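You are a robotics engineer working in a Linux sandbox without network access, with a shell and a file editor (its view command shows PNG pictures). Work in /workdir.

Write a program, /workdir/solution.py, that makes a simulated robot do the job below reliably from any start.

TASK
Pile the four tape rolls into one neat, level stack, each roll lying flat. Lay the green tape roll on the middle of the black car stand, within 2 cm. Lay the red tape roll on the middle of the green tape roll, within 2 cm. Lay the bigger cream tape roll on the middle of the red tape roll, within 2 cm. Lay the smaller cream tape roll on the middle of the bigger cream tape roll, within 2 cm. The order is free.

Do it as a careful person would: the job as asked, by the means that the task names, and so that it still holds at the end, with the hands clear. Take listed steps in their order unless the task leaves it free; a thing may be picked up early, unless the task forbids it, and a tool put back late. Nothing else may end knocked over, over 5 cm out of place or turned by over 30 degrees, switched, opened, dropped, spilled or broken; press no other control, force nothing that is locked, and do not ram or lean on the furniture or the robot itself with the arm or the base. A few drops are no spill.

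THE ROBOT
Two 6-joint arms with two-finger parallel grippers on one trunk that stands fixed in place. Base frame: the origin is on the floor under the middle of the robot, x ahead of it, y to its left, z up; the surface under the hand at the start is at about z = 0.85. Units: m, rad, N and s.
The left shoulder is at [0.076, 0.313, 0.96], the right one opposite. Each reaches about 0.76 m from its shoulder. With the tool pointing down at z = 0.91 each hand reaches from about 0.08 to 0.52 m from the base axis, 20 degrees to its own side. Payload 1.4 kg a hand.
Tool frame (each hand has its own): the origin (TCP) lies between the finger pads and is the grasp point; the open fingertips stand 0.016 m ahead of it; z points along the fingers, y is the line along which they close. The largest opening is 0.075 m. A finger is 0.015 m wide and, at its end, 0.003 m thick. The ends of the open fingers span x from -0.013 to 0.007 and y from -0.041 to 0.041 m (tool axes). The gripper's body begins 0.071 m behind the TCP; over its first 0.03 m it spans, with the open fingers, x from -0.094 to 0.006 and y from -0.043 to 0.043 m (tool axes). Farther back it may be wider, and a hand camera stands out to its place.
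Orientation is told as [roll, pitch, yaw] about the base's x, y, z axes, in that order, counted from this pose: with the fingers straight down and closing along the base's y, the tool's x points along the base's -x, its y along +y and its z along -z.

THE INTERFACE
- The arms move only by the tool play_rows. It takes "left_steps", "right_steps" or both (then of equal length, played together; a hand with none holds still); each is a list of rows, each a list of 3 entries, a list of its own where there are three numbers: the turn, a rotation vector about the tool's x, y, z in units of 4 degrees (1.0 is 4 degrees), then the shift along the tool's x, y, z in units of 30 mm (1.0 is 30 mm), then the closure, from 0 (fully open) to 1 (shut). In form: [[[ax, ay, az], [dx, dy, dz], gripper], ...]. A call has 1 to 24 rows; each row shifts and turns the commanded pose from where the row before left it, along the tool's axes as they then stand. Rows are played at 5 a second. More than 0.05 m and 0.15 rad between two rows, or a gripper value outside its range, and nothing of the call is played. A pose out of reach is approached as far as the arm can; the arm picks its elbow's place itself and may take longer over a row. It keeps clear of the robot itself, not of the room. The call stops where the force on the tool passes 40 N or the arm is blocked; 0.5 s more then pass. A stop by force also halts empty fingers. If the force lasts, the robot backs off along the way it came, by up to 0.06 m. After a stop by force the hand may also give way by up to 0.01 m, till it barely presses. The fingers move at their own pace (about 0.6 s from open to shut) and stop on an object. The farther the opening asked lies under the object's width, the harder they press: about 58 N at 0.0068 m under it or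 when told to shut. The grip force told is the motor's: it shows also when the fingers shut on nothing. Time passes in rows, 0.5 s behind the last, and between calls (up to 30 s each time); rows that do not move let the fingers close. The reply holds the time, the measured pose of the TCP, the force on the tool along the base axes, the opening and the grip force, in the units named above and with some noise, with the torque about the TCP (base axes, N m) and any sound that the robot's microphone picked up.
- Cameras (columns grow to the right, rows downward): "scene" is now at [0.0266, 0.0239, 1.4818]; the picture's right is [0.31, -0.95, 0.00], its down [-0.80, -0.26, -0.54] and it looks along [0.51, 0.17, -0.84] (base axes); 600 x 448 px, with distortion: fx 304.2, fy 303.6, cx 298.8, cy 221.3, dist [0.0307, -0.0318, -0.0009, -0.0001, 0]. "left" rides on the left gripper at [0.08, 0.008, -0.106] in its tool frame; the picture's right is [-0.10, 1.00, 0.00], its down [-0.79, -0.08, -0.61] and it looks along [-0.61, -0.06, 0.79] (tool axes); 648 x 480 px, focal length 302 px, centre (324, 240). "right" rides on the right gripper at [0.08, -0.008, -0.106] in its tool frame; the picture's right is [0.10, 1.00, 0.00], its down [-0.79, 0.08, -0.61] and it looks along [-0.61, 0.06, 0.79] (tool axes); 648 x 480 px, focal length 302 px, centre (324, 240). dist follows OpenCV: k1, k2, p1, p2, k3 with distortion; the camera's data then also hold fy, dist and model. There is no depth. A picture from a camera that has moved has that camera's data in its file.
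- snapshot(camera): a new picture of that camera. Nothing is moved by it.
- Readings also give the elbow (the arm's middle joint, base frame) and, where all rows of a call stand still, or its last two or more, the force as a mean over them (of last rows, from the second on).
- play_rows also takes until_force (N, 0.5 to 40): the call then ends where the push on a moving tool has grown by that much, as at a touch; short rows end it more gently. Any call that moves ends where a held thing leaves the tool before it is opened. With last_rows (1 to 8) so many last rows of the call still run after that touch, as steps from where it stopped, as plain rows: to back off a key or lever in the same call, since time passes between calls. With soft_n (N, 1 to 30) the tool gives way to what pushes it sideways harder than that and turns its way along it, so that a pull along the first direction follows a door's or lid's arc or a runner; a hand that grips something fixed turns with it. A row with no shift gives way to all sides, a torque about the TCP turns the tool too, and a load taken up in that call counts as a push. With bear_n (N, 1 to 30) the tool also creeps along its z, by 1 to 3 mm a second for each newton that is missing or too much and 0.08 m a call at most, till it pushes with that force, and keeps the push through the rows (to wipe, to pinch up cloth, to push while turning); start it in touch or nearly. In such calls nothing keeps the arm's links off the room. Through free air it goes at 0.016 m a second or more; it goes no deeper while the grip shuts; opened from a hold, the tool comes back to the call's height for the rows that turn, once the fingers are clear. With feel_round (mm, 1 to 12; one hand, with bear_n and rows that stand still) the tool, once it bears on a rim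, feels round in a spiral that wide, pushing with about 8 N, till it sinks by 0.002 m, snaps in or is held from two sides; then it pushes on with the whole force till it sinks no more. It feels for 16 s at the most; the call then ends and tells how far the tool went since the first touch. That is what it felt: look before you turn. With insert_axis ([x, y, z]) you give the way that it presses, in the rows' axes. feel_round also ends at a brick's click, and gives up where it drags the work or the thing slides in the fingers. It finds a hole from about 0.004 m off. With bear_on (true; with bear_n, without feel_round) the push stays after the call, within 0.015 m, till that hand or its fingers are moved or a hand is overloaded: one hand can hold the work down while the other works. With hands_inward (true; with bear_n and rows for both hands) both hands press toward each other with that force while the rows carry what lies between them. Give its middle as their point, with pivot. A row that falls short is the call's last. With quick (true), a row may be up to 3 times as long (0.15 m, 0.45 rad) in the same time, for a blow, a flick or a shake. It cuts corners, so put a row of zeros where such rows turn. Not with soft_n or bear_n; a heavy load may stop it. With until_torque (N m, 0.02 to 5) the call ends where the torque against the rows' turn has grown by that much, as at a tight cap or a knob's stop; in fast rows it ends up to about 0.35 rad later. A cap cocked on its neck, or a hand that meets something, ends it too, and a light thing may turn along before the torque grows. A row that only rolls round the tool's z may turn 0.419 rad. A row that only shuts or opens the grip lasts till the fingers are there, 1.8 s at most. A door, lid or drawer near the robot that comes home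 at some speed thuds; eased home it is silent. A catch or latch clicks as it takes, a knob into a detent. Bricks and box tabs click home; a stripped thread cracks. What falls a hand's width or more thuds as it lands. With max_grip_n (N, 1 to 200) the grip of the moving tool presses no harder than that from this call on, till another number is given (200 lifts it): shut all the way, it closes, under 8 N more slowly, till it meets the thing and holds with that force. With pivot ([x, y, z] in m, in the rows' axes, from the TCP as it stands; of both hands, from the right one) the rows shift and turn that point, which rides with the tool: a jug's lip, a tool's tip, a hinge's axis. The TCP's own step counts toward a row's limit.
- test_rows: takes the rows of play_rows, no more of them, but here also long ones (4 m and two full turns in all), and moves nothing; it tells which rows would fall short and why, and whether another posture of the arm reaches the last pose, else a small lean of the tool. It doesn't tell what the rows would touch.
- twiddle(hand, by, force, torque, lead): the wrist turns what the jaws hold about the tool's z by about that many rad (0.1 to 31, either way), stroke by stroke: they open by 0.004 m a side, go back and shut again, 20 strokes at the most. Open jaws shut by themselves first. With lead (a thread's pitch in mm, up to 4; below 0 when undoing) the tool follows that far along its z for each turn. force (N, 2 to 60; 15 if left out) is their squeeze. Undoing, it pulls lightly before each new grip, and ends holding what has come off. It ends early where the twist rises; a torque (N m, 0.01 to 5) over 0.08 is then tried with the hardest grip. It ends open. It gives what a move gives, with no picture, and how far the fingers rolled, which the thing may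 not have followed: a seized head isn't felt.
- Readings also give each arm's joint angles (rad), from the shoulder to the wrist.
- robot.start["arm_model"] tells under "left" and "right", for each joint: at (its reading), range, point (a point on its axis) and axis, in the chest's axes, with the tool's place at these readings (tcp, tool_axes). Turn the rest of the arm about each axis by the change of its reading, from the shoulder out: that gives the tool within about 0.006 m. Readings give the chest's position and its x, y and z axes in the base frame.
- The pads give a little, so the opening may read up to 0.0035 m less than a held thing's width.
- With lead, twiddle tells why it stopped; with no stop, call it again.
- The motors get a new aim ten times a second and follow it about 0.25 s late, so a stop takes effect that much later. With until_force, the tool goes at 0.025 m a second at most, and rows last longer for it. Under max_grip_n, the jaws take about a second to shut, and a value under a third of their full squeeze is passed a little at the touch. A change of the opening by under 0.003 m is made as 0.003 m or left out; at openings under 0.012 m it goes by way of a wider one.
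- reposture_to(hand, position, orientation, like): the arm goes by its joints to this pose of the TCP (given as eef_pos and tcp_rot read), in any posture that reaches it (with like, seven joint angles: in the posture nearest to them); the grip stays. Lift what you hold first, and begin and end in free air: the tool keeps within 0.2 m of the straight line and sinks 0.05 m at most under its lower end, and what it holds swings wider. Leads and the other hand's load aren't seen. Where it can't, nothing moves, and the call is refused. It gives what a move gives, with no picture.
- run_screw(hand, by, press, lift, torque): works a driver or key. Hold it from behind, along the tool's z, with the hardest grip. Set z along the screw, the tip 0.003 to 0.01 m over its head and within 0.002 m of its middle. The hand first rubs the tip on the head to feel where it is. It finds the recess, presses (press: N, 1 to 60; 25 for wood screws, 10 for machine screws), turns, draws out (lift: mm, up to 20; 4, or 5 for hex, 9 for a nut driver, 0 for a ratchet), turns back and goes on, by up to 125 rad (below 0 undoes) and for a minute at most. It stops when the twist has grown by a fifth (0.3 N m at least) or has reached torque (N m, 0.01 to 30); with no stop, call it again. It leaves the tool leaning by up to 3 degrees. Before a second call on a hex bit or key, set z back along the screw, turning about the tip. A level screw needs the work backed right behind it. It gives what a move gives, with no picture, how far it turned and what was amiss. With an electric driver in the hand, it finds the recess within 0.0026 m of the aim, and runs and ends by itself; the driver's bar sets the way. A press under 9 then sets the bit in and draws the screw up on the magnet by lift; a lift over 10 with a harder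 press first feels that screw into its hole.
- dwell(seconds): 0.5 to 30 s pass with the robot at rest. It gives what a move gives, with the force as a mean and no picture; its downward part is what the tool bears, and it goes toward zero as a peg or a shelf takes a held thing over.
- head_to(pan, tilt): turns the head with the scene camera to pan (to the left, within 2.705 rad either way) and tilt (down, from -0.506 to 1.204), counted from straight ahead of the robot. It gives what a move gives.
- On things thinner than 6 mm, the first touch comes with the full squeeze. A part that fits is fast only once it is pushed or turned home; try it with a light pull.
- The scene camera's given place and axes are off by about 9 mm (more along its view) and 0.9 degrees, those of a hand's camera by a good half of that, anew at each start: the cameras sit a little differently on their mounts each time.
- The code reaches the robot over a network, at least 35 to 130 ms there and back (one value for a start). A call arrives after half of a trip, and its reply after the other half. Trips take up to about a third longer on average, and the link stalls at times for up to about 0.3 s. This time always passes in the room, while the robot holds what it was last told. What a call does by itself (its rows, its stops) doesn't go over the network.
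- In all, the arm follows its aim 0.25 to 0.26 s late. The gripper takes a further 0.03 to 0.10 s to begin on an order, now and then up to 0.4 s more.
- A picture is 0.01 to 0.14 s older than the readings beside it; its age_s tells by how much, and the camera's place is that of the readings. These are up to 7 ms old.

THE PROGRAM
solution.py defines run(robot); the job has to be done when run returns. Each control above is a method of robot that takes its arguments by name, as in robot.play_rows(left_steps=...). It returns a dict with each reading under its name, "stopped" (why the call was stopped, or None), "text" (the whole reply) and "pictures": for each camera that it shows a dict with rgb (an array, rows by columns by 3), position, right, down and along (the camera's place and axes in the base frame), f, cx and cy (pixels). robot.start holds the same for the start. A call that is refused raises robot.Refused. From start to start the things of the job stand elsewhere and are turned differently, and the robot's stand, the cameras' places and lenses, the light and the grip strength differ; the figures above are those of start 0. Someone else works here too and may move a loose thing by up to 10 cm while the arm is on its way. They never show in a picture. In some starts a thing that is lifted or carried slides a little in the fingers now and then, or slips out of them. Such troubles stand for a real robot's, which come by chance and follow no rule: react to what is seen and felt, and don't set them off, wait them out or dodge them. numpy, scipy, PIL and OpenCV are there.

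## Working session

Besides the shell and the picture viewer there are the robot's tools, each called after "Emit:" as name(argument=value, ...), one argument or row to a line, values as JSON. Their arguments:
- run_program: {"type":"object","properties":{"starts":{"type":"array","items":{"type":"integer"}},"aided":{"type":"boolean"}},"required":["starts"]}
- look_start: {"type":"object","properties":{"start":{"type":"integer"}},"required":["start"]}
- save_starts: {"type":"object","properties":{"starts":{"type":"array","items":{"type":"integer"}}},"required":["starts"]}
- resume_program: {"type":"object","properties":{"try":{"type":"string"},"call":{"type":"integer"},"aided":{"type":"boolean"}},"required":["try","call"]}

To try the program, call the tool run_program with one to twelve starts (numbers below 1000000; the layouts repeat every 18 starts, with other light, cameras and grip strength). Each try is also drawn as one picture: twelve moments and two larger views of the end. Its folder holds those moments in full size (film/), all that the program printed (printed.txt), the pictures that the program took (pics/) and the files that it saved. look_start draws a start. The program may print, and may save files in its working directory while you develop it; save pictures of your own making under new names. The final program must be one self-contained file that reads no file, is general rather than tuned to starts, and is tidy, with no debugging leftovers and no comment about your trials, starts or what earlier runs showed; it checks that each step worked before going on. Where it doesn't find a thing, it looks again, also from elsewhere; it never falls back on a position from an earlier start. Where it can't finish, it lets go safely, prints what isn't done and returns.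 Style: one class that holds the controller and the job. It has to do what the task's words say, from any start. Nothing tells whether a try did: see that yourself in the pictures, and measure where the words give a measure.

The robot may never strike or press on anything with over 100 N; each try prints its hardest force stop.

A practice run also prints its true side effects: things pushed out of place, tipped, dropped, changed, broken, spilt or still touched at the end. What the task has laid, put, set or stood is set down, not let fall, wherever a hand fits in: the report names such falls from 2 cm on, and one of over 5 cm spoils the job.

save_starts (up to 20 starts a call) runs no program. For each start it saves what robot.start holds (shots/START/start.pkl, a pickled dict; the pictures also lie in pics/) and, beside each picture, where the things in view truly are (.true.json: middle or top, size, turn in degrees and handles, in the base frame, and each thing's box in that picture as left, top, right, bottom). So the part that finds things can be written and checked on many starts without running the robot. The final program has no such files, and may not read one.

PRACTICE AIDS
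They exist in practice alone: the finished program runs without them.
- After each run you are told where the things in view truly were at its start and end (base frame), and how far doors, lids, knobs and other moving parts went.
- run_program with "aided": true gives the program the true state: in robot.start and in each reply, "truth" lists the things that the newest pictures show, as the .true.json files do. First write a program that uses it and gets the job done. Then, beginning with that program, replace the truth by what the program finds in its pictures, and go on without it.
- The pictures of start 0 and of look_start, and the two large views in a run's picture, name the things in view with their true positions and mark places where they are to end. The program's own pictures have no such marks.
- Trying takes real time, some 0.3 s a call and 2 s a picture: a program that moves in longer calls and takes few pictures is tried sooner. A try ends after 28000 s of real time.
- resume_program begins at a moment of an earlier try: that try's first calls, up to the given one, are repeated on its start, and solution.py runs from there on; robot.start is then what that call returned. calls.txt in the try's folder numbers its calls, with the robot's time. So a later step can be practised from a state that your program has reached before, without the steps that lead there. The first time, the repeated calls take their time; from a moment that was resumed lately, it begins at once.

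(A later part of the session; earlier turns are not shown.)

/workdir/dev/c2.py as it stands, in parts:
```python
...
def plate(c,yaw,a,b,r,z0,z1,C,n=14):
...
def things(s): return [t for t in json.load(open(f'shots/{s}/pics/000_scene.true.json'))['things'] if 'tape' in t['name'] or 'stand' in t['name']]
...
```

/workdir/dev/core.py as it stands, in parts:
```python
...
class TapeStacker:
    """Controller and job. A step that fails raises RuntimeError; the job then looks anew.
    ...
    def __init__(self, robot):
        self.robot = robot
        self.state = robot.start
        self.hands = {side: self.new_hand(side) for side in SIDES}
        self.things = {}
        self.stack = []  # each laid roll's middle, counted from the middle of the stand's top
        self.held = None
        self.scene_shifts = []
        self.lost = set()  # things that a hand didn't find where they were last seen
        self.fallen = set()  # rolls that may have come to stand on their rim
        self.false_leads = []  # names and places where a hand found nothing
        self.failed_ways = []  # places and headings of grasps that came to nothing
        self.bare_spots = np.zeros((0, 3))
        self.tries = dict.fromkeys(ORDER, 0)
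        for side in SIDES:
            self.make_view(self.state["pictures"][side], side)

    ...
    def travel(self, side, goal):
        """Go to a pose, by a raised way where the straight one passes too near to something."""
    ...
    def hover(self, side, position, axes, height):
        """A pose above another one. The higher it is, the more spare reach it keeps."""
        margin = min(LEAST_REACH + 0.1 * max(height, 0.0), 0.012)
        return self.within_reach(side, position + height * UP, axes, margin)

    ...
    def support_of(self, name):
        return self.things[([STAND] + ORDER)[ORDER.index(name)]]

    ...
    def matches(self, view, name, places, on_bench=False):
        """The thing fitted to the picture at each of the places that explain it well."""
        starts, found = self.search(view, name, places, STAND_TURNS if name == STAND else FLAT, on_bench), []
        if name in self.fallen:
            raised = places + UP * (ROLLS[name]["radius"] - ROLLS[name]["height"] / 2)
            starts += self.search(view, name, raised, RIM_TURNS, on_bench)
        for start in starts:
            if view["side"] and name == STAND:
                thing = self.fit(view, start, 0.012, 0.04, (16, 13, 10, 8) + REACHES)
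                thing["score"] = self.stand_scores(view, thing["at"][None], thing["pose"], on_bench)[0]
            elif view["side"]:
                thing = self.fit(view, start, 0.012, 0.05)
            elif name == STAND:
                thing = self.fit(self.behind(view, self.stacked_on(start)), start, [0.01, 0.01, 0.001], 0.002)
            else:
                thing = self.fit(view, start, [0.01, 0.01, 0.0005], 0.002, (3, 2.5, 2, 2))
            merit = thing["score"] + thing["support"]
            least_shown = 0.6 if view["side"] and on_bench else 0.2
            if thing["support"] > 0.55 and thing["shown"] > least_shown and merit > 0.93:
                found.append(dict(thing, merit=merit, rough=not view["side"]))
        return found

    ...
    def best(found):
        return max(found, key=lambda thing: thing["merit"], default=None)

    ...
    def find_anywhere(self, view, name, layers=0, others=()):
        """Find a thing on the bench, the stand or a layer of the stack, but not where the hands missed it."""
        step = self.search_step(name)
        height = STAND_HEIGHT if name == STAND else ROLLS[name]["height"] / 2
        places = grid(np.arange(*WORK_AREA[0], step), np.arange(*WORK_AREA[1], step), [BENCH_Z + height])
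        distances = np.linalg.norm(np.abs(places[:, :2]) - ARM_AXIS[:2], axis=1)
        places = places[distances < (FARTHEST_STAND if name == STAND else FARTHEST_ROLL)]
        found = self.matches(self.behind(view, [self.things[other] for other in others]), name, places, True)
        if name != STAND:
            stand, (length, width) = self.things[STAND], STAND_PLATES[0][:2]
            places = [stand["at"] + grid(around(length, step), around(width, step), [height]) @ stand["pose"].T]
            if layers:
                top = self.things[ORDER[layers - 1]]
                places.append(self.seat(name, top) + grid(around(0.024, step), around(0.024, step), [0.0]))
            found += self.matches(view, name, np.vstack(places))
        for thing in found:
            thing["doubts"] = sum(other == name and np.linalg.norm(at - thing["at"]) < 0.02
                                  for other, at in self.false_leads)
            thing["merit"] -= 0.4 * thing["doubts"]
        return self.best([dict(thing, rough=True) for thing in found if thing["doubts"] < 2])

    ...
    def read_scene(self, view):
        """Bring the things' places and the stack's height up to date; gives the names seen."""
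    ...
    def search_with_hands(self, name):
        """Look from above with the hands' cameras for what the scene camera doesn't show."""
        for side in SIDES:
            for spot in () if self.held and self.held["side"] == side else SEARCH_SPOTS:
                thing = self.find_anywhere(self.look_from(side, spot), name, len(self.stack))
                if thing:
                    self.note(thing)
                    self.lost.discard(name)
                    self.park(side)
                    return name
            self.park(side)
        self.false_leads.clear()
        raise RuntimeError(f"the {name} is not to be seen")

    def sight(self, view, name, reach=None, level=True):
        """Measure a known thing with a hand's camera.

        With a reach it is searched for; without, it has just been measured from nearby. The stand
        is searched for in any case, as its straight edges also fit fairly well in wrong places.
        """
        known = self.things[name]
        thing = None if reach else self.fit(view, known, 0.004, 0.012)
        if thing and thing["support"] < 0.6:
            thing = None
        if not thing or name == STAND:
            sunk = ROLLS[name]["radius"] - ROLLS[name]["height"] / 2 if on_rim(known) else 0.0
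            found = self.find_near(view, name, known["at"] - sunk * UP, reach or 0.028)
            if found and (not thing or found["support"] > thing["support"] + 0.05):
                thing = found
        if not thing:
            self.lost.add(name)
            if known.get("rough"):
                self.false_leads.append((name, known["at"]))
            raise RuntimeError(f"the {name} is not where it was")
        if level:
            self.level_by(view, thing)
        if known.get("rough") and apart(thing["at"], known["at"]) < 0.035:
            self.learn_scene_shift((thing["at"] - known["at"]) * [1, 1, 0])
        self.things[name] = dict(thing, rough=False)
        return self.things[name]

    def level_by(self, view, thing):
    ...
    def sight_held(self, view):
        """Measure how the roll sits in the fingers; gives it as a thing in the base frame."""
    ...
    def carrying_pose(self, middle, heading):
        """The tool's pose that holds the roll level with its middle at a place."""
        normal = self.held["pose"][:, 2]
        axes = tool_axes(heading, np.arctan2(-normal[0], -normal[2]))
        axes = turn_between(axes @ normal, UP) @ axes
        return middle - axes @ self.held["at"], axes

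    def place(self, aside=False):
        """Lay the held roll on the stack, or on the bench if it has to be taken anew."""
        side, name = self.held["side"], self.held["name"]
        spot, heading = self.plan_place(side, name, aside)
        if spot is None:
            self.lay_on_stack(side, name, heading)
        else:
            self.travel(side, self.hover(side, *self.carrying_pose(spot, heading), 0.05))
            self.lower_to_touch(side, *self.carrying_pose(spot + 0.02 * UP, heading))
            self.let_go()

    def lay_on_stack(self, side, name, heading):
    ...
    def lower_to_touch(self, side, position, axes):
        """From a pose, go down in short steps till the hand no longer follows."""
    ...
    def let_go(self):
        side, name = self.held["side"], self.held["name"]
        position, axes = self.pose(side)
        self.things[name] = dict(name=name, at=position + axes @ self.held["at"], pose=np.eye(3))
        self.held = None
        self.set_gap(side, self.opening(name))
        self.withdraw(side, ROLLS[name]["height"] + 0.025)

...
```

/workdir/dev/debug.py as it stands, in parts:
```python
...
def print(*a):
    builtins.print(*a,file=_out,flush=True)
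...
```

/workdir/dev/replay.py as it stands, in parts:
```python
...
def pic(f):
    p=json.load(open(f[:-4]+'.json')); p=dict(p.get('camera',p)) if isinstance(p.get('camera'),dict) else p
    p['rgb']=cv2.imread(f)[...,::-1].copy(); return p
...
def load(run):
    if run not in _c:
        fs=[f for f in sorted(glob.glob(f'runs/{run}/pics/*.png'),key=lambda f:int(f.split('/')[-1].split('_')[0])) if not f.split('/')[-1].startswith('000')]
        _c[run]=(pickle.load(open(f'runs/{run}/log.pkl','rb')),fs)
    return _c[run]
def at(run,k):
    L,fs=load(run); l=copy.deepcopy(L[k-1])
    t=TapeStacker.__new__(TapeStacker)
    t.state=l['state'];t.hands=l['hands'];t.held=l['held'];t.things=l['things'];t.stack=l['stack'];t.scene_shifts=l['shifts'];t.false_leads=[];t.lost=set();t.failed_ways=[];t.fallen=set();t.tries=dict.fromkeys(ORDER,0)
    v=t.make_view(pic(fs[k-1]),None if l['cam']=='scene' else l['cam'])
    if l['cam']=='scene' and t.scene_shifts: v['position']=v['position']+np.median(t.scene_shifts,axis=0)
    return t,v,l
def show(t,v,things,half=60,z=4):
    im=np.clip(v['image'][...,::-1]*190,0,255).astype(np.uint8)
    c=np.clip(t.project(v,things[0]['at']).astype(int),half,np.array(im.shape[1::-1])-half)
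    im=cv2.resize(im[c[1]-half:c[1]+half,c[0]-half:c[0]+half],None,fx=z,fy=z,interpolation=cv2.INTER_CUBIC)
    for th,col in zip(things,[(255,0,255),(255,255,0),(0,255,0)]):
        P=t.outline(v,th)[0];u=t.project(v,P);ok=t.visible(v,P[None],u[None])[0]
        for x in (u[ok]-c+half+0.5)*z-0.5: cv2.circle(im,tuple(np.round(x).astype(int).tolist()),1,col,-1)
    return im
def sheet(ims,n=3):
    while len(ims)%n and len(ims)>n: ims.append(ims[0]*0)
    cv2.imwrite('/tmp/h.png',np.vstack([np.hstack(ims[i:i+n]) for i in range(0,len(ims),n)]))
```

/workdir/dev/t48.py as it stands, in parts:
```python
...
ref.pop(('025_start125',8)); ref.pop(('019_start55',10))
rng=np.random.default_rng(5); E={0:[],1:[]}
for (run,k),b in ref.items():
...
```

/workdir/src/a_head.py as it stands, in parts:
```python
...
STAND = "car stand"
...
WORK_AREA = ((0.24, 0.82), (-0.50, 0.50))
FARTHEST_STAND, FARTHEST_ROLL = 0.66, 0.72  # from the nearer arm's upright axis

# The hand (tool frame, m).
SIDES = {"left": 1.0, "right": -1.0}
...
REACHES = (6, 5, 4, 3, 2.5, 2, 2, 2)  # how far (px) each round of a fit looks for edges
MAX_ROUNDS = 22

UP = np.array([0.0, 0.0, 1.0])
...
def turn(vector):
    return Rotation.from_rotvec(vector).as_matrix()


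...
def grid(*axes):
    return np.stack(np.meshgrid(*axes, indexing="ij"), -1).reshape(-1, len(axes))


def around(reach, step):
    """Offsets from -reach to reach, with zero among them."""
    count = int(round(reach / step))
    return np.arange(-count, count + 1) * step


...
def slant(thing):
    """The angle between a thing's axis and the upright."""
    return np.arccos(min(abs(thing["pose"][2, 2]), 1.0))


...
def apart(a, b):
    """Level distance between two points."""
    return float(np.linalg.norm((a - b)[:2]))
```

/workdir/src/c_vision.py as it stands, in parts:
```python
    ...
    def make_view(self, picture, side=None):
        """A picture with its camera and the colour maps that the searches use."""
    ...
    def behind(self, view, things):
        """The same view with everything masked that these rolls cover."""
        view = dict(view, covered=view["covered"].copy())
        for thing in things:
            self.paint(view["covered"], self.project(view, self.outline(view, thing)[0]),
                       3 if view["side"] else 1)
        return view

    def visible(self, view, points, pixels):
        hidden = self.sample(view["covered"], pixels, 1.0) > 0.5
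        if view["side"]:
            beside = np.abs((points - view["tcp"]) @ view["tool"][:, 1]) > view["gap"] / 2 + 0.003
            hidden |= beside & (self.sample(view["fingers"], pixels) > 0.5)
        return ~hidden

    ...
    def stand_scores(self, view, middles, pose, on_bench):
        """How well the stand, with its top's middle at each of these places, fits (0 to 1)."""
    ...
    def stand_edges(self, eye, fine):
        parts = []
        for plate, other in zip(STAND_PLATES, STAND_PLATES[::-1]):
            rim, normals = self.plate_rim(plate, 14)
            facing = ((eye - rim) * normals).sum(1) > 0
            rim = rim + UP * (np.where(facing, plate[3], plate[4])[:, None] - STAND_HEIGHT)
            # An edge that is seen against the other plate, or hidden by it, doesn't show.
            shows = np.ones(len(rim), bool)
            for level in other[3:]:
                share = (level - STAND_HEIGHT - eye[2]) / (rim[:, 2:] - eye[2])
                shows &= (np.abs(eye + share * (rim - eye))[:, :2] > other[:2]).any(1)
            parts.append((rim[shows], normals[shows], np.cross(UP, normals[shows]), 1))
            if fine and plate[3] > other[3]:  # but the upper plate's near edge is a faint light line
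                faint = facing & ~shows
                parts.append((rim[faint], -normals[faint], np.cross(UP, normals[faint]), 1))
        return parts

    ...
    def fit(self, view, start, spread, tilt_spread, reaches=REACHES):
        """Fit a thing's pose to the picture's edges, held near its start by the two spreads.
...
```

View /tmp/h.png

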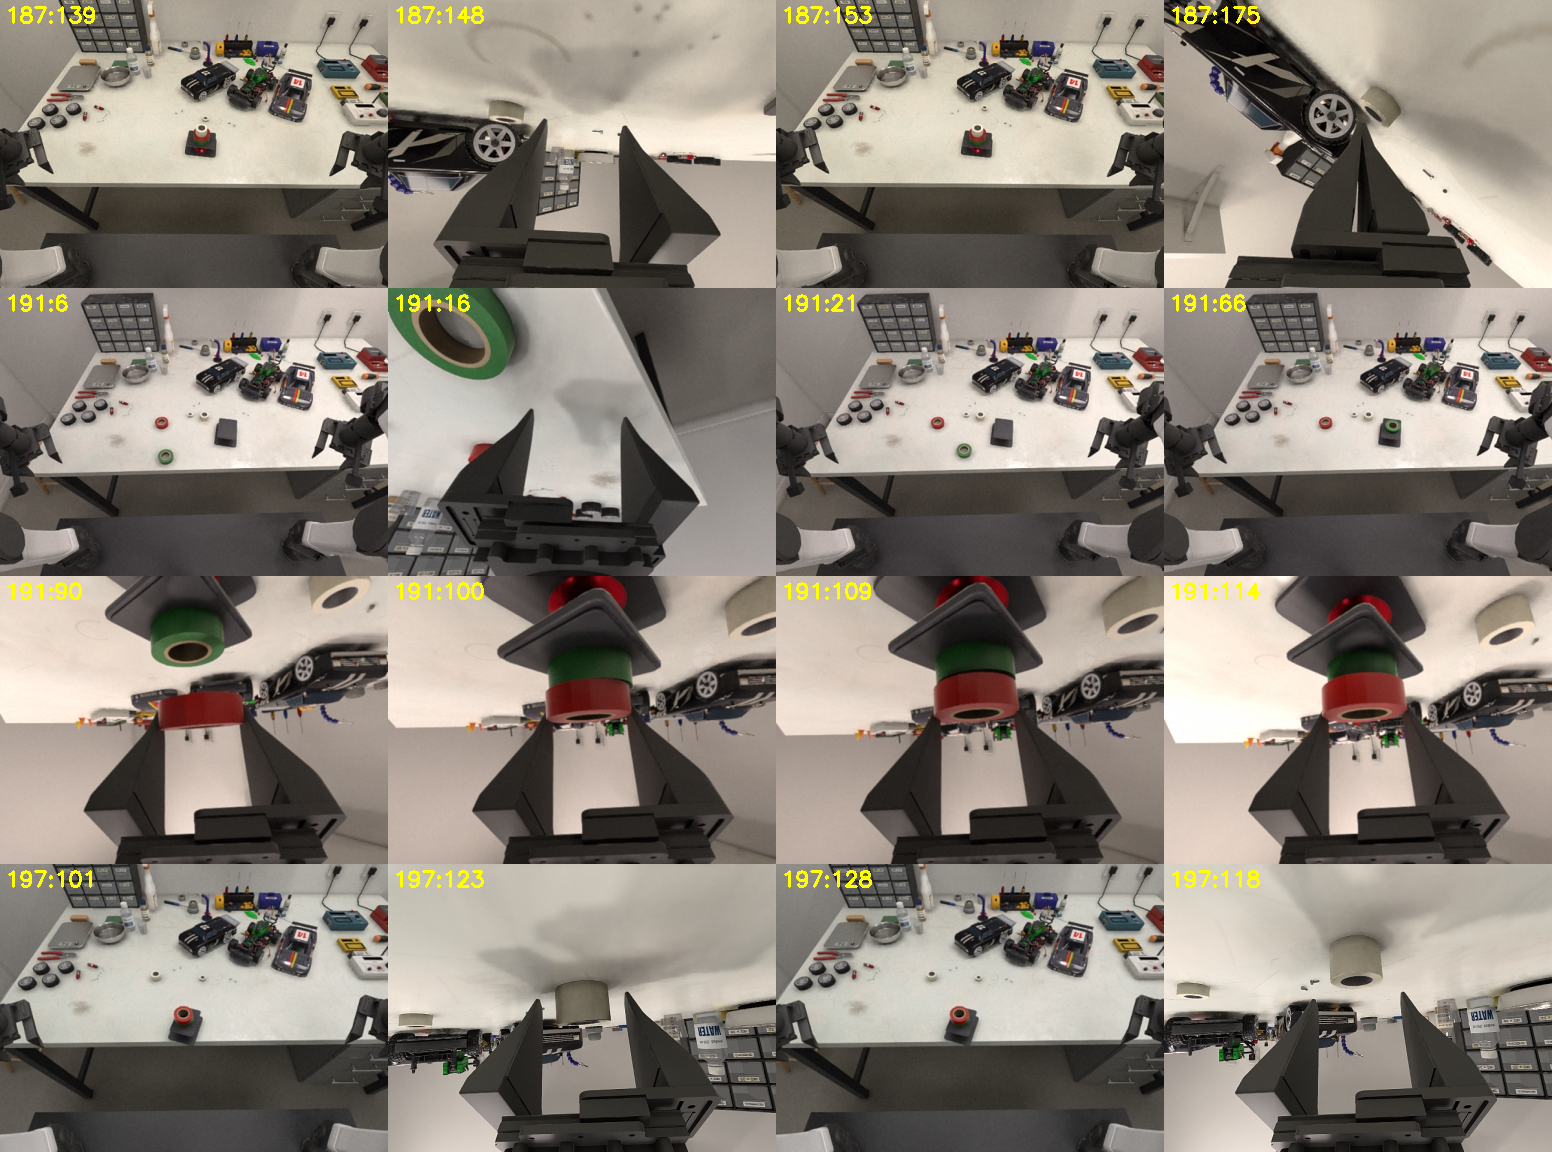

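Emit:
save_starts(
  starts=[197,191],
)

```text
shots/197: start.pkl, pics/000_scene.true.json, pics/000_right.true.json, pics/000_left.true.json
shots/191: start.pkl, pics/000_scene.true.json, pics/000_right.true.json, pics/000_left.true.json
```

```bash
cd /workdir && cat > dev/t53.py <<'E'
import sys
src=open('dev/replay.py').read(); exec(src)
st=pickle.load(open('shots/197/start.pkl','rb'))
t=TapeStacker(types.SimpleNamespace(start=st)); t.state=dict(st)
def P(k,gap=None):
    f=glob.glob(f'runs/027_start197/pics/{k:03d}_*.png')[0]; c=f[:-4].split('_')[-1]
    if gap: t.state[c+'_finger_gap']=gap
    return t.make_view(pic(f),None if c=='scene' else c)
def info(x): return f"{x['at']} sl {np.degrees(slant(x)):.1f} sup {x['support']:.2f} shown {x['shown']:.2f} edges {x['edges']} sc {x.get('score',0):.2f}"
N='big cream roll'; ims=[]
for k in (11,13,17,20): P(k,0.075)
t.read_scene(P(101)); print(t.things[N]['at'])
for k in (105,111,115,118,123):
    v=P(k,0.068); f=t.fit(v,t.things[N],0.004,0.012); kn=t.things[N]; print(k,v['tcp'],'plain',info(f))
    try: th=t.sight(v,N,0.045 if k==105 else None); print('   ',info(th))
    except RuntimeError as e: print(e); th=f
    ims.append(show(t,v,[th,kn],half=75,z=3))
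sheet(ims,3)
E
python dev/t53.py
```

```text
[0.6771 0.1581 0.864 ]
105 [0.657  0.1576 0.953 ] plain [0.6776 0.1549 0.8649] sl 0.1 sup 0.14 shown 1.00 edges 132 sc 0.81
    [0.6868 0.146  0.8726] sl 0.0 sup 1.00 shown 1.00 edges 132 sc 1.13
111 [0.681  0.1483 0.913 ] plain [0.6874 0.1458 0.8748] sl 0.2 sup 0.92 shown 1.00 edges 132 sc 1.13
    [0.6874 0.1457 0.8748] sl 0.0 sup 0.92 shown 1.00 edges 132 sc 1.13
115 [0.6813 0.1477 0.9111] plain [0.6876 0.1462 0.8751] sl 0.3 sup 0.92 shown 1.00 edges 132 sc 1.13
    [0.6874 0.1464 0.8751] sl 0.0 sup 0.92 shown 1.00 edges 132 sc 1.13
118 [0.683  0.1488 0.9163] plain [0.6879 0.1477 0.8752] sl 0.2 sup 0.93 shown 1.00 edges 132 sc 1.13
    [0.688  0.1477 0.8752] sl 0.0 sup 0.93 shown 1.00 edges 132 sc 1.13
123 [0.6828 0.1492 0.881 ] plain [0.6843 0.1492 0.8758] sl 0.4 sup 0.46 shown 1.00 edges 132 sc 1.13
the big cream roll is not where it was
```

View /tmp/h.png

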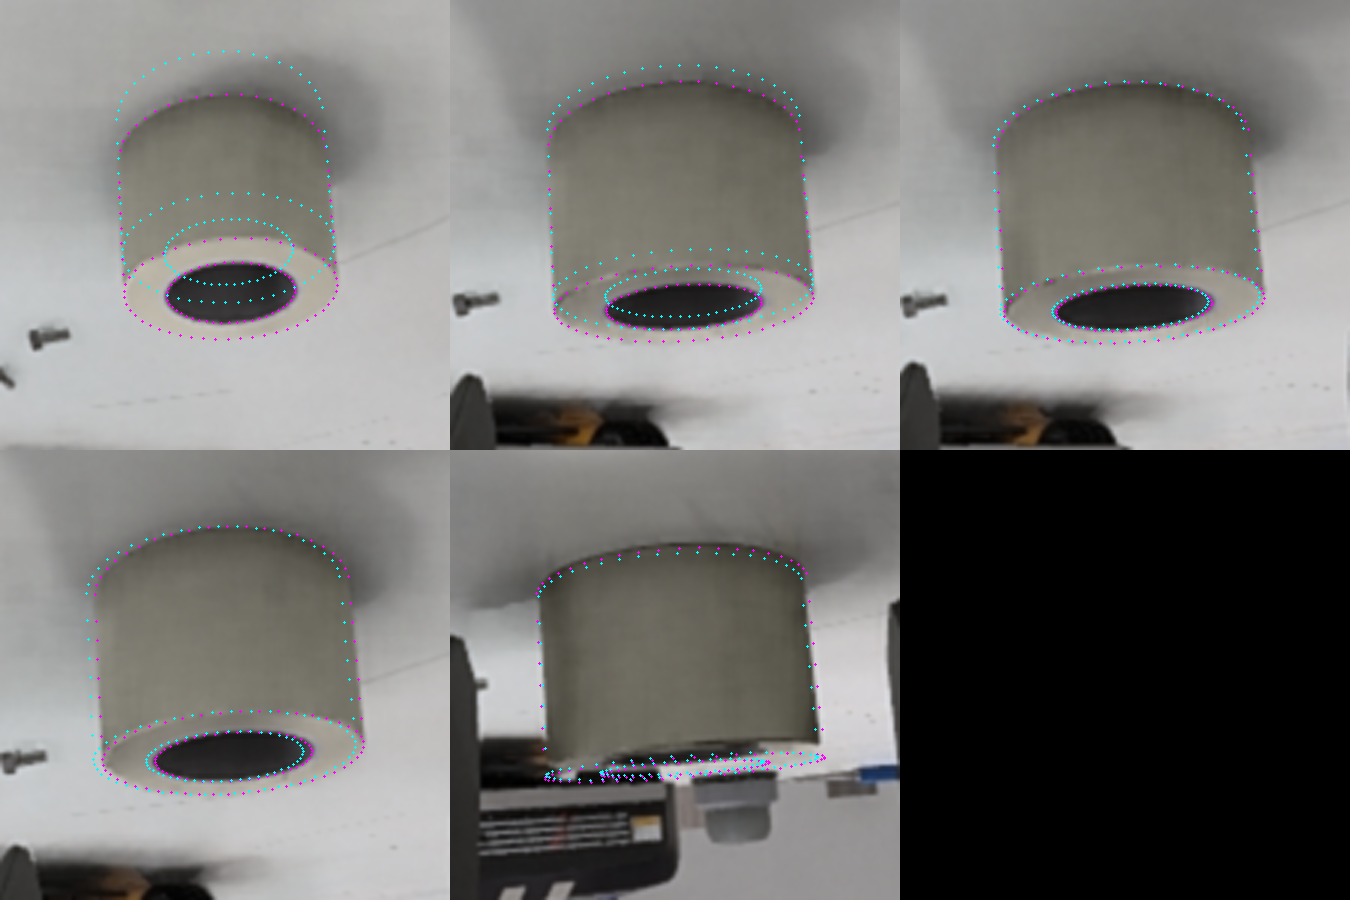

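```bash
cd /workdir && cat > dev/t54.py <<'E'
# refresh stand references with the calibrated model; add start 188; list candidates
import sys,os
exec(open('dev/replay.py').read())
ref=pickle.load(open('/tmp/stand_ref.pkl','rb')); new={}; S=[]
for (run,k),b in ref.items():
    t,v,l=at(run,k); vb=t.behind(v,[t.sight_held(v)])
    f=t.fit(vb,b,0.012,0.04,(10,8)+REACHES); f=t.fit(vb,f,0.012,0.04)
    f['score']=t.stand_scores(vb,f['at'][None],f['pose'],False)[0]
    new[run,k]=f; S.append((f['support'],f['score'],f['shown'],f['edges'],apart(f['at'],b['at'])*1e3,(f['at']-b['at'])[2]*1e3))
S=np.array(S); print(np.percentile(S,[0,1,5,25,50,95,100],axis=0).round(2))
K=list(new); print([(K[i],S[i].round(2)) for i in np.argsort(S[:,0])[:8]])
pickle.dump(new,open('/tmp/stand_ref2.pkl','wb'))
SAVE=pickle.load(open('/tmp/s188.pkl','rb'))
def info(x): return f"{x['at']} yaw {np.degrees(np.arctan2(x['pose'][1,0],x['pose'][0,0]))%180:.0f} sl {np.degrees(slant(x)):.1f} sup {x['support']:.2f} shown {x['shown']:.2f} edges {x['edges']} sc {x.get('score',0):.2f}"
for k in (29,72,140,142,146):
    v,things,hands=SAVE[k]; t.things=things; t.hands=hands; t.stack=[]; t.held=None
    for mid in ([things[STAND]['at']] if k<100 else [np.r_[v['tcp'][:2]+d,0.902] for d in ([0,0],[-.03,0],[.03,0])]):
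      for yaw in ([None] if k<100 else (0,60,150)):
        if yaw is not None: t.things[STAND]=dict(things[STAND],pose=turn(UP*np.radians(yaw)))
        o=around(0.045,0.007)
        for x in t.matches(v,STAND,mid+grid(o,o,around(0.016,0.008))): print(k,yaw,info(x))
E
python dev/t54.py
```

```text
[[ 0.54  0.21  0.44 37.    0.02 -4.51]
 [ 0.66  0.3   0.51 41.    0.32 -3.27]
 [ 0.82  0.41  0.57 50.35  0.51 -2.1 ]
 [ 0.9   0.69  0.66 58.    0.99 -0.19]
 [ 0.93  0.75  0.7  64.    1.33  0.73]
 [ 0.98  0.95  0.79 73.    2.44  2.38]
 [ 1.    1.    0.82 79.    3.33  4.42]]
[(('019_start55', 10), array([ 0.54,  0.32,  0.51, 41.  ,  2.16,  4.42])), (('025_start125', 8), array([ 0.54,  0.21,  0.59, 54.  ,  0.82, -0.74])), (('019_start56', 7), array([ 0.72,  0.8 ,  0.64, 60.  ,  2.48, -1.32])), (('016_start38', 31), array([ 0.76,  0.78,  0.66, 62.  ,  2.64, -1.54])), (('016_start38', 33), array([ 0.76,  0.78,  0.71, 67.  ,  2.09, -2.13])), (('017_start40', 42), array([ 0.8 ,  0.6 ,  0.65, 60.  ,  2.11, -0.77])), (('019_start53', 7), array([ 0.81,  0.39,  0.7 , 64.  ,  3.33, -3.42])), (('015_start20', 18), array([ 0.82,  0.75,  0.69, 65.  ,  1.75,  0.89]))]
29 None [ 0.3303 -0.0405  0.9031] yaw 125 sl 0.0 sup 0.75 shown 0.31 edges 24 sc 0.57
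29 None [ 0.3137 -0.0166  0.9031] yaw 125 sl 0.0 sup 0.65 shown 0.37 edges 23 sc 0.55
29 None [ 0.3376 -0.0502  0.9031] yaw 125 sl 1.7 sup 0.56 shown 0.50 edges 39 sc 0.52
29 None [ 0.3434 -0.0591  0.9031] yaw 125 sl 0.4 sup 0.69 shown 0.60 edges 48 sc 0.47
29 None [ 0.317  -0.0213  0.903 ] yaw 125 sl 0.1 sup 0.68 shown 0.29 edges 22 sc 0.57
29 None [ 0.3215 -0.0278  0.903 ] yaw 125 sl 0.1 sup 0.70 shown 0.30 edges 23 sc 0.57
29 None [ 0.3129 -0.0154  0.903 ] yaw 125 sl 0.1 sup 0.68 shown 0.35 edges 22 sc 0.55
72 None [ 0.3419 -0.0526  0.903 ] yaw 124 sl 0.1 sup 0.86 shown 0.47 edges 37 sc 0.52
72 None [ 0.3197 -0.0202  0.9031] yaw 125 sl 0.2 sup 0.81 shown 0.28 edges 21 sc 0.57
72 None [ 0.3178 -0.0173  0.9033] yaw 124 sl 0.4 sup 0.86 shown 0.34 edges 21 sc 0.62
72 None [ 0.3362 -0.0442  0.903 ] yaw 124 sl 0.1 sup 0.82 shown 0.28 edges 22 sc 0.57
72 None [ 0.3275 -0.0315  0.9031] yaw 124 sl 0.1 sup 0.81 shown 0.27 edges 21 sc 0.38
72 None [ 0.3154 -0.014   0.903 ] yaw 124 sl 0.1 sup 0.70 shown 0.33 edges 20 sc 0.57
72 None [ 0.3419 -0.0526  0.903 ] yaw 124 sl 0.1 sup 0.86 shown 0.47 edges 37 sc 0.57
142 60 [ 0.695  -0.4975  0.8783] yaw 66 sl 3.1 sup 0.56 shown 0.87 edges 82 sc 0.53
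142 150 [ 0.6789 -0.504   0.9008] yaw 155 sl 4.1 sup 0.58 shown 0.60 edges 55 sc 0.44
```

```bash
cd /workdir && python - <<'E'
def sub(p,a,b):
    s=open(p).read(); assert s.count(a)==1,(p,a,s.count(a)); open(p,'w').write(s.replace(a,b))
import glob
def where(a):
    f=[p for p in glob.glob('src/*.py') if a in open(p).read()]; assert len(f)==1,(a,f); return f[0]
def rep(a,b): sub(where(a),a,b)
rep('''FARTHEST_STAND, FARTHEST_ROLL = 0.66, 0.72  # from the nearer arm's upright axis
''','''FARTHEST_STAND, FARTHEST_ROLL = 0.66, 0.72  # from the nearer arm's upright axis
FARTHEST_MOVE = 0.15  # how far a thing may have been moved between two looks
''')
rep('''MAX_ROUNDS = 22
''','''LEAST_MERIT, SURE_MERIT = 0.93, 1.6  # of a fit, out of 2
MAX_ROUNDS = 22
''')
rep('''        self.failed_ways = []  # places and headings of grasps that came to nothing
''','''        self.failed_ways = []  # places and headings of approaches that came to nothing
        self.stand_proven = False  # whether a hand has seen the stand from close by
''')
rep('''            least_shown = 0.6 if view["side"] and on_bench else 0.2
            if thing["support"] > 0.55 and thing["shown"] > least_shown and merit > 0.93:
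''','''            least_shown = 0.6 if view["side"] and on_bench else 0.2
            least_support = 0.65 if name == STAND else 0.55
            if thing["support"] > least_support and thing["shown"] > least_shown and merit > LEAST_MERIT:
''')
rep('''        """Find a thing on the bench, the stand or a layer of the stack, but not where the hands missed it."""
''','''        """Find a thing on the bench, the stand or a layer of the stack.

        A likeness that isn't sure counts for less where the hands have missed the thing.
        """
''')
rep('''        places = places[distances < (FARTHEST_STAND if name == STAND else FARTHEST_ROLL)]
''','''        places = places[distances < (FARTHEST_STAND if name == STAND else FARTHEST_ROLL)]
        if name == STAND and self.stand_proven:
            places = places[np.linalg.norm(places - self.things[STAND]["at"], axis=1) < FARTHEST_MOVE]
''')
rep('''            thing["doubts"] = sum(other == name and np.linalg.norm(at - thing["at"]) < 0.02
                                  for other, at in self.false_leads)
''','''            misses = sum(other == name and np.linalg.norm(at - thing["at"]) < 0.02
                         for other, at in self.false_leads)
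            thing["doubts"] = misses if thing["merit"] < SURE_MERIT else 0
''')
rep('''        self.false_leads.clear()
        raise RuntimeError(f"the {name} is not to be seen")
''','''        self.false_leads.clear()
        self.stand_proven &= name != STAND
        raise RuntimeError(f"the {name} is not to be seen")
''')
rep('''            if found and (not thing or found["support"] > thing["support"] + 0.05):
                thing = found
        if not thing:
''','''            if found and (not thing or found["support"] > thing["support"] + 0.05):
                thing = found
        if not thing and not reach:  # the search can't find a roll whose face is seen edge on
            fits = [self.fit(view, dict(known, at=known["at"] + rise * UP), 0.004, 0.012) for rise in RISES]
            thing = self.best([dict(each, merit=each["support"]) for each in fits if each["support"] > 0.7])
        if not thing:
''')
rep('''LEAST_MERIT, SURE_MERIT''','''RISES = (-0.006, -0.003, 0.003, 0.006)  # further starts for a fit that may have missed a thing's height
LEAST_MERIT, SURE_MERIT''')
rep('''        self.things[name] = dict(thing, rough=False)
        return self.things[name]
''','''        self.false_leads = [(other, at) for other, at in self.false_leads
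                            if other != name or apart(at, thing["at"]) > 0.03]
        self.stand_proven |= name == STAND
        self.things[name] = dict(thing, rough=False)
        return self.things[name]
''')
rep('''        if spot is None:
            self.lay_on_stack(side, name, heading)
        else:
            self.travel(side, self.hover(side, *self.carrying_pose(spot, heading), 0.05))
            self.lower_to_touch(side, *self.carrying_pose(spot + 0.02 * UP, heading))
            self.let_go()
''','''        if spot is not None:
            self.travel(side, self.hover(side, *self.carrying_pose(spot, heading), 0.05))
            self.lower_to_touch(side, *self.carrying_pose(spot + 0.02 * UP, heading))
            self.let_go()
            return
        try:
            self.lay_on_stack(side, name, heading)
        except RuntimeError:
            if self.held:
                self.failed_ways.append((self.support_of(name)["at"], heading))
            raise
        self.failed_ways.clear()
''')
rep('''            if fine and plate[3] > other[3]:  # but the upper plate's near edge is a faint light line
''','''            if fine and plate[3] > other[3]:  # The upper plate's near edge still shows, as a faint line.
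''')
E
sed -i 's/t.false_leads=\[\];/t.false_leads=[];t.stand_proven=False;/' dev/replay.py
cat src/a_head.py src/b_motion.py src/c_vision.py src/d_job.py > dev/core.py
sed -i 's#/tmp/stand_ref.pkl#/tmp/stand_ref2.pkl#' dev/t48.py
python dev/t53.py | tail -2; python dev/t50.py | grep -v 'green roll \[' | head -16
(python dev/t48.py dev/core.py & python dev/t49.py dev/core.py; wait); python dev/t49.py /tmp/core_v7.py
```

```text
123 [0.6828 0.1492 0.881 ] plain [0.6843 0.1492 0.8758] sl 0.4 sup 0.46 shown 1.00 edges 132 sc 1.13
    [0.6879 0.1481 0.8737] sl 0.0 sup 0.80 shown 1.00 edges 132 sc 1.13
7 scene [ 0.3422 -0.0515  0.902 ] yaw 127 sl 0.0 sup 1.00 shown 1.00 edges 68 sc 0.85
[]
[[-8.  -6.5 -1.6]]
29 [ 0.3306 -0.0409  0.903 ] yaw 125 sl 0.0 sup 0.83 shown 0.31 edges 24 sc 0.57
33 [ 0.341  -0.0539  0.9036] yaw 125 sl 0.0 sup 0.87 shown 0.65 edges 52 sc 0.53
38 [ 0.3433 -0.0566  0.903 ] yaw 125 sl 0.0 sup 0.96 shown 0.64 edges 51 sc 0.56
40 [ 0.3437 -0.0563  0.9028] yaw 125 sl 0.0 sup 0.96 shown 0.62 edges 50 sc 0.56
The green roll lies on the car stand, 2 mm off its middle.
46 [ 0.3455 -0.0527  0.9135] yaw 0 sl 2.8 sup 0.96 shown 1.00 edges 178 sc 1.00 | [ 0.3444 -0.0549  0.9033] yaw 125 sl 2.6 sup 0.89 shown 0.69 edges 54 sc 0.56
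50 scene [ 0.3393 -0.0461  0.902 ] yaw 126 sl 0.0 sup 1.00 shown 0.90 edges 61 sc 0.84
72 [ 0.3419 -0.0526  0.903 ] yaw 124 sl 0.0 sup 0.86 shown 0.47 edges 37 sc 0.57
75 scene [ 0.3417 -0.0526  0.902 ] yaw 126 sl 0.0 sup 1.00 shown 0.90 edges 61 sc 0.85
78 [ 0.3416 -0.0526  0.9032] yaw 124 sl 0.0 sup 0.86 shown 0.46 edges 36 sc 0.57
81 scene [ 0.3415 -0.0525  0.902 ] yaw 126 sl 0.0 sup 1.00 shown 0.90 edges 61 sc 0.85
The green roll is no longer seen in its place.
103 scene [ 0.3416 -0.0525  0.902 ] yaw 126 sl 0.0 sup 1.00 shown 0.90 edges 61 sc 0.85
dev/core.py 151 []
   green roll 36 [0.7 2.  2.6]
   red roll 36 [0.8 2.4 7. ]
   big cream roll 36 [0.8 1.5 2.7]
   small cream roll 36 [0.8 1.8 2.8]
dev/core.py 0 166 lost 0 wrong 1 [0.  1.  2.2] [('014_start35', 15, 36)]
dev/core.py 1 166 lost 0 wrong 0 [0.  1.7 4.4] []
/tmp/core_v7.py 151 []
   green roll 36 [1.8 3.  4.1]
   red roll 36 [0.8 2.4 7. ]
   big cream roll 36 [0.8 1.5 2.7]
   small cream roll 36 [0.8 1.8 2.8]
```

```bash
cd /workdir && cat > dev/t55.py <<'E'
import sys
exec(open('dev/replay.py').read())
ref=pickle.load(open('/tmp/stand_ref2.pkl','rb')); rng=np.random.default_rng(1); ims=[]
def info(x): return f"{x['at']} yaw {np.degrees(np.arctan2(x['pose'][1,0],x['pose'][0,0]))%180:.0f} sl {np.degrees(slant(x)):.1f} sup {x['support']:.2f} shown {x['shown']:.2f} edges {x['edges']} sc {x.get('score',0):.2f}"
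for run,k in (('014_start35',15),('014_start15',8),('025_start125',8),('019_start55',10)):
    b=ref[run,k]; t,v0,l=at(run,k); vb=t.behind(v0,[t.sight_held(v0)]); print(run,k,info(b),[x['centre'] for x in l['truth'] if 'stand' in x['name']])
    t.things[STAND]=b; o=around(0.045,0.007)
    F=t.matches(vb,STAND,b['at']+rng.normal(0,0.006,3)+grid(o,o,around(0.016,0.008)))
    for x in F: print('    ',round(apart(x['at'],b['at'])*1e3),info(x))
    far=[x for x in F if apart(x['at'],b['at'])>0.008]
    ims.append(show(t,vb,[b]+([t.best(far)] if far else []),half=190,z=2))
sheet(ims,2)
E
python dev/t55.py
```

```text
014_start35 15 [0.434  0.0149 0.9047] yaw 164 sl 1.8 sup 0.89 shown 0.66 edges 61 sc 0.36 [[0.434, 0.021, 0.876]]
     5 [0.4386 0.0136 0.9019] yaw 164 sl 4.7 sup 0.73 shown 0.67 edges 62 sc 0.31
     5 [0.4386 0.0136 0.9019] yaw 164 sl 4.8 sup 0.73 shown 0.67 edges 62 sc 0.31
     37 [0.4016 0.0323 0.9078] yaw 164 sl 7.7 sup 0.68 shown 0.42 edges 28 sc 0.55
014_start15 8 [ 0.4084 -0.0696  0.9095] yaw 120 sl 1.2 sup 0.92 shown 0.60 edges 48 sc 0.60 [[0.412, -0.06, 0.876]]
     0 [ 0.4084 -0.0696  0.9095] yaw 120 sl 1.2 sup 0.92 shown 0.60 edges 48 sc 0.60
     25 [ 0.396  -0.0481  0.9096] yaw 120 sl 0.7 sup 0.70 shown 0.35 edges 27 sc 0.48
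     0 [ 0.4084 -0.0696  0.9095] yaw 120 sl 1.2 sup 0.92 shown 0.60 edges 48 sc 0.60
     48 [ 0.3845 -0.0279  0.9097] yaw 120 sl 0.1 sup 0.71 shown 0.32 edges 24 sc 0.61
     39 [ 0.3892 -0.0353  0.9099] yaw 120 sl 0.8 sup 0.75 shown 0.31 edges 24 sc 0.65
025_start125 8 [0.4469 0.0079 0.9064] yaw 164 sl 0.7 sup 0.54 shown 0.59 edges 54 sc 0.21 [[0.434, 0.021, 0.876]]
     15 [0.4325 0.012  0.9064] yaw 164 sl 0.8 sup 0.85 shown 0.45 edges 41 sc 0.46
     11 [0.4364 0.0109 0.9052] yaw 164 sl 3.5 sup 0.82 shown 0.49 edges 45 sc 0.46
     15 [0.4325 0.012  0.9064] yaw 164 sl 0.8 sup 0.85 shown 0.45 edges 41 sc 0.46
     33 [0.4157 0.0169 0.9066] yaw 164 sl 0.6 sup 0.79 shown 0.42 edges 33 sc 0.41
019_start55 10 [ 0.3902 -0.03    0.9341] yaw 48 sl 1.0 sup 0.54 shown 0.51 edges 41 sc 0.32 [[0.409, -0.015, 0.876]]
     33 [ 0.4047 -0.0006  0.9098] yaw 49 sl 0.6 sup 0.96 shown 0.70 edges 57 sc 0.85
     33 [ 0.4047 -0.0006  0.9099] yaw 49 sl 0.6 sup 0.96 shown 0.70 edges 57 sc 0.85
```

View /tmp/h.png

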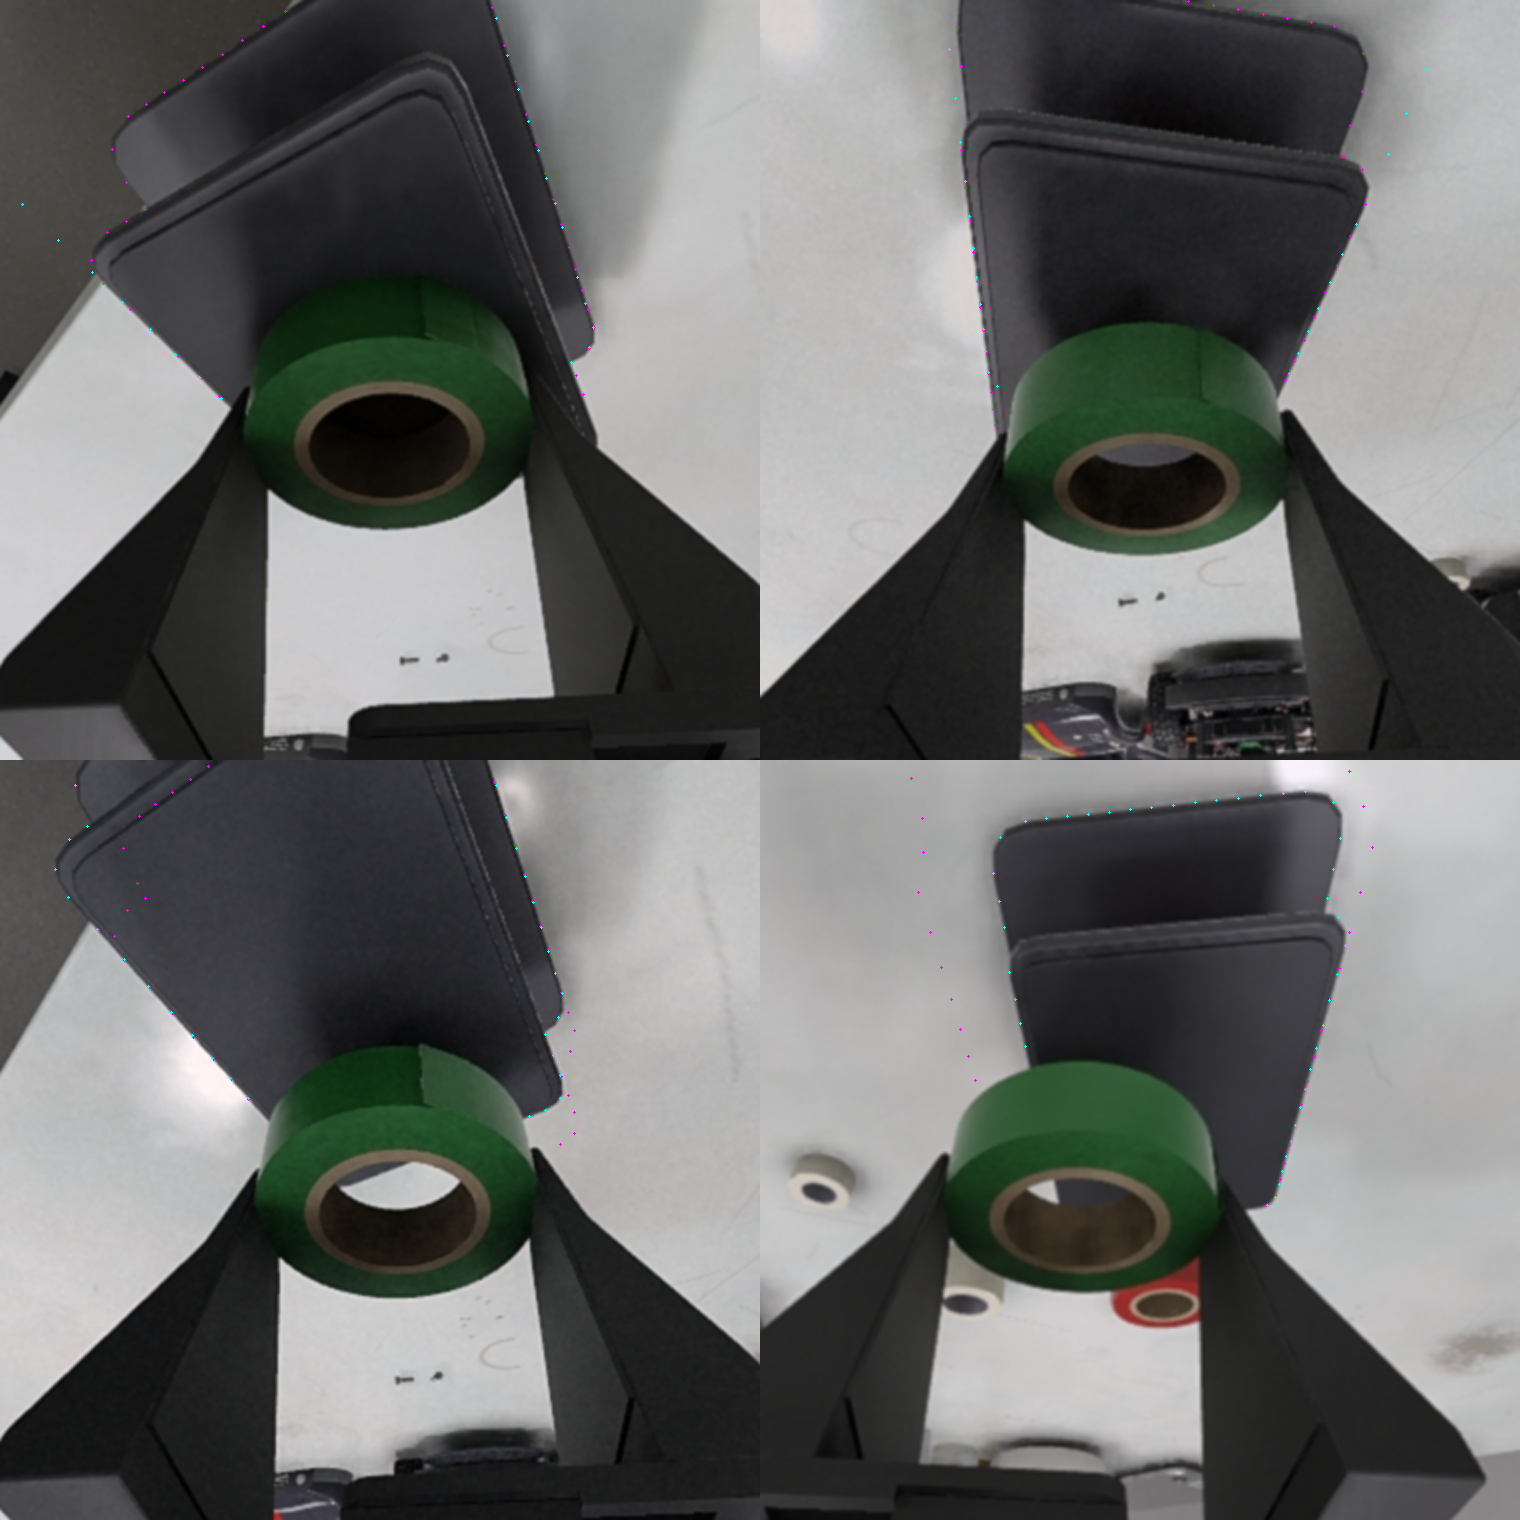

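```bash
cd /workdir && cat > dev/ed.py <<'E'
import glob
def rep(a,b):
    f=[p for p in glob.glob('/workdir/src/*.py') if a in open(p).read()]; assert len(f)==1,(a,f)
    s=open(f[0]).read(); assert s.count(a)==1,(a,s.count(a)); open(f[0],'w').write(s.replace(a,b))
E
python - <<'E'
import sys; sys.path.insert(0,'dev')
from ed import rep
rep('''        The result's support is the share of its visible edges that the picture confirms.
''','''        The result's support is the share of its visible edges that the picture confirms. Its
        evidence is the same, but less where few edges are visible.
''')
rep("thing = dict(start, support=0.0, shown=0.0, edges=0)","thing = dict(start, support=0.0, evidence=0.0, shown=0.0)")
rep('''                         support=confirmed.sum() / max(shown.sum(), 20), shown=shown.mean(),
                         edges=shown.sum())
''','''                         support=confirmed.sum() / max(shown.sum(), 20),
                         evidence=confirmed.sum() / (shown.sum() + 20), shown=shown.mean())
''')
rep('''tint * thing["support"] * thing["edges"] / (thing["edges"] + 20)''','''tint * thing["evidence"]''')
rep('''                thing["score"] = self.stand_scores(view, thing["at"][None], thing["pose"], on_bench)[0]
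''','')
rep('''            merit = thing["score"] + thing["support"]
''','''            # From close by only a part of the stand shows, often against the dark floor.
            merit = 2 * thing["evidence"] if view["side"] and name == STAND else thing["score"] + thing["support"]
''')
rep('''found["support"] > thing["support"] + 0.05''','''found["evidence"] > thing["evidence"] + 0.03''')
E
sed -i "s/edges {x\['edges'\]}/ev {x['evidence']:.2f}/" dev/t50.py dev/t53.py dev/t54.py dev/t55.py
cat src/a_head.py src/b_motion.py src/c_vision.py src/d_job.py > dev/core.py
sed -i 's/default_rng(5)/default_rng(int(sys.argv[2]) if len(sys.argv)>2 else 5)/' dev/t48.py
python dev/t50.py | grep -v 'green roll \[' | head -19
(python dev/t48.py dev/core.py 5 & python dev/t48.py dev/core.py 6; wait); (python dev/t48.py dev/core.py 7 & python dev/t49.py dev/core.py; wait)
```

```text
7 scene [ 0.3422 -0.0515  0.902 ] yaw 127 sl 0.0 sup 1.00 shown 1.00 ev 0.77 sc 0.85
[]
[[-8.  -6.5 -1.6]]
29 [ 0.3407 -0.054   0.9029] yaw 125 sl 0.0 sup 0.84 shown 0.49 ev 0.55 sc 0.61
33 [ 0.3412 -0.0538  0.9036] yaw 125 sl 0.0 sup 0.87 shown 0.65 ev 0.62 sc 0.61
38 [ 0.3433 -0.0566  0.903 ] yaw 125 sl 0.0 sup 0.96 shown 0.64 ev 0.69 sc 0.57
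40 [ 0.3437 -0.0563  0.9028] yaw 125 sl 0.0 sup 0.96 shown 0.62 ev 0.69 sc 0.57
The green roll lies on the car stand, 2 mm off its middle.
46 [ 0.3455 -0.0527  0.9135] yaw 0 sl 2.8 sup 0.96 shown 1.00 ev 0.86 sc 1.00 | [ 0.3444 -0.0549  0.9034] yaw 125 sl 2.6 sup 0.89 shown 0.69 ev 0.65 sc 0.57
50 scene [ 0.3444 -0.0527  0.902 ] yaw 126 sl 0.0 sup 1.00 shown 0.91 ev 0.76 sc 0.82
72 [ 0.3432 -0.0548  0.903 ] yaw 124 sl 0.0 sup 0.94 shown 0.45 ev 0.60 sc 0.63
75 scene [ 0.3425 -0.0528  0.902 ] yaw 126 sl 0.0 sup 1.00 shown 0.91 ev 0.76 sc 0.85
78 [ 0.3452 -0.0578  0.9031] yaw 124 sl 0.0 sup 0.87 shown 0.49 ev 0.58 sc 0.62
81 scene [ 0.3432 -0.0529  0.902 ] yaw 126 sl 0.0 sup 1.00 shown 0.91 ev 0.76 sc 0.84
The green roll is no longer seen in its place.
103 scene [ 0.3432 -0.0529  0.902 ] yaw 126 sl 0.0 sup 1.00 shown 0.91 ev 0.76 sc 0.84
140 the car stand is not where it was
142 the car stand is not where it was
146 the car stand is not where it was
dev/core.py 0 166 lost 0 wrong 0 [0.  0.3 2. ] []
dev/core.py 1 166 lost 0 wrong 0 [0.  0.2 2.6] []
dev/core.py 0 166 lost 0 wrong 0 [0.  0.2 2. ] []
dev/core.py 1 166 lost 0 wrong 0 [0.  0.1 1.7] []
dev/core.py 151 []
   green roll 36 [0.7 2.  2.6]
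   red roll 36 [0.8 2.4 7. ]
   big cream roll 36 [0.8 1.5 2.7]
   small cream roll 36 [0.8 1.8 2.8]
dev/core.py 0 166 lost 0 wrong 0 [0.  0.2 1.8] []
dev/core.py 1 166 lost 0 wrong 1 [0.  0.1 1.9] [('025_start125', 9, 13)]
```

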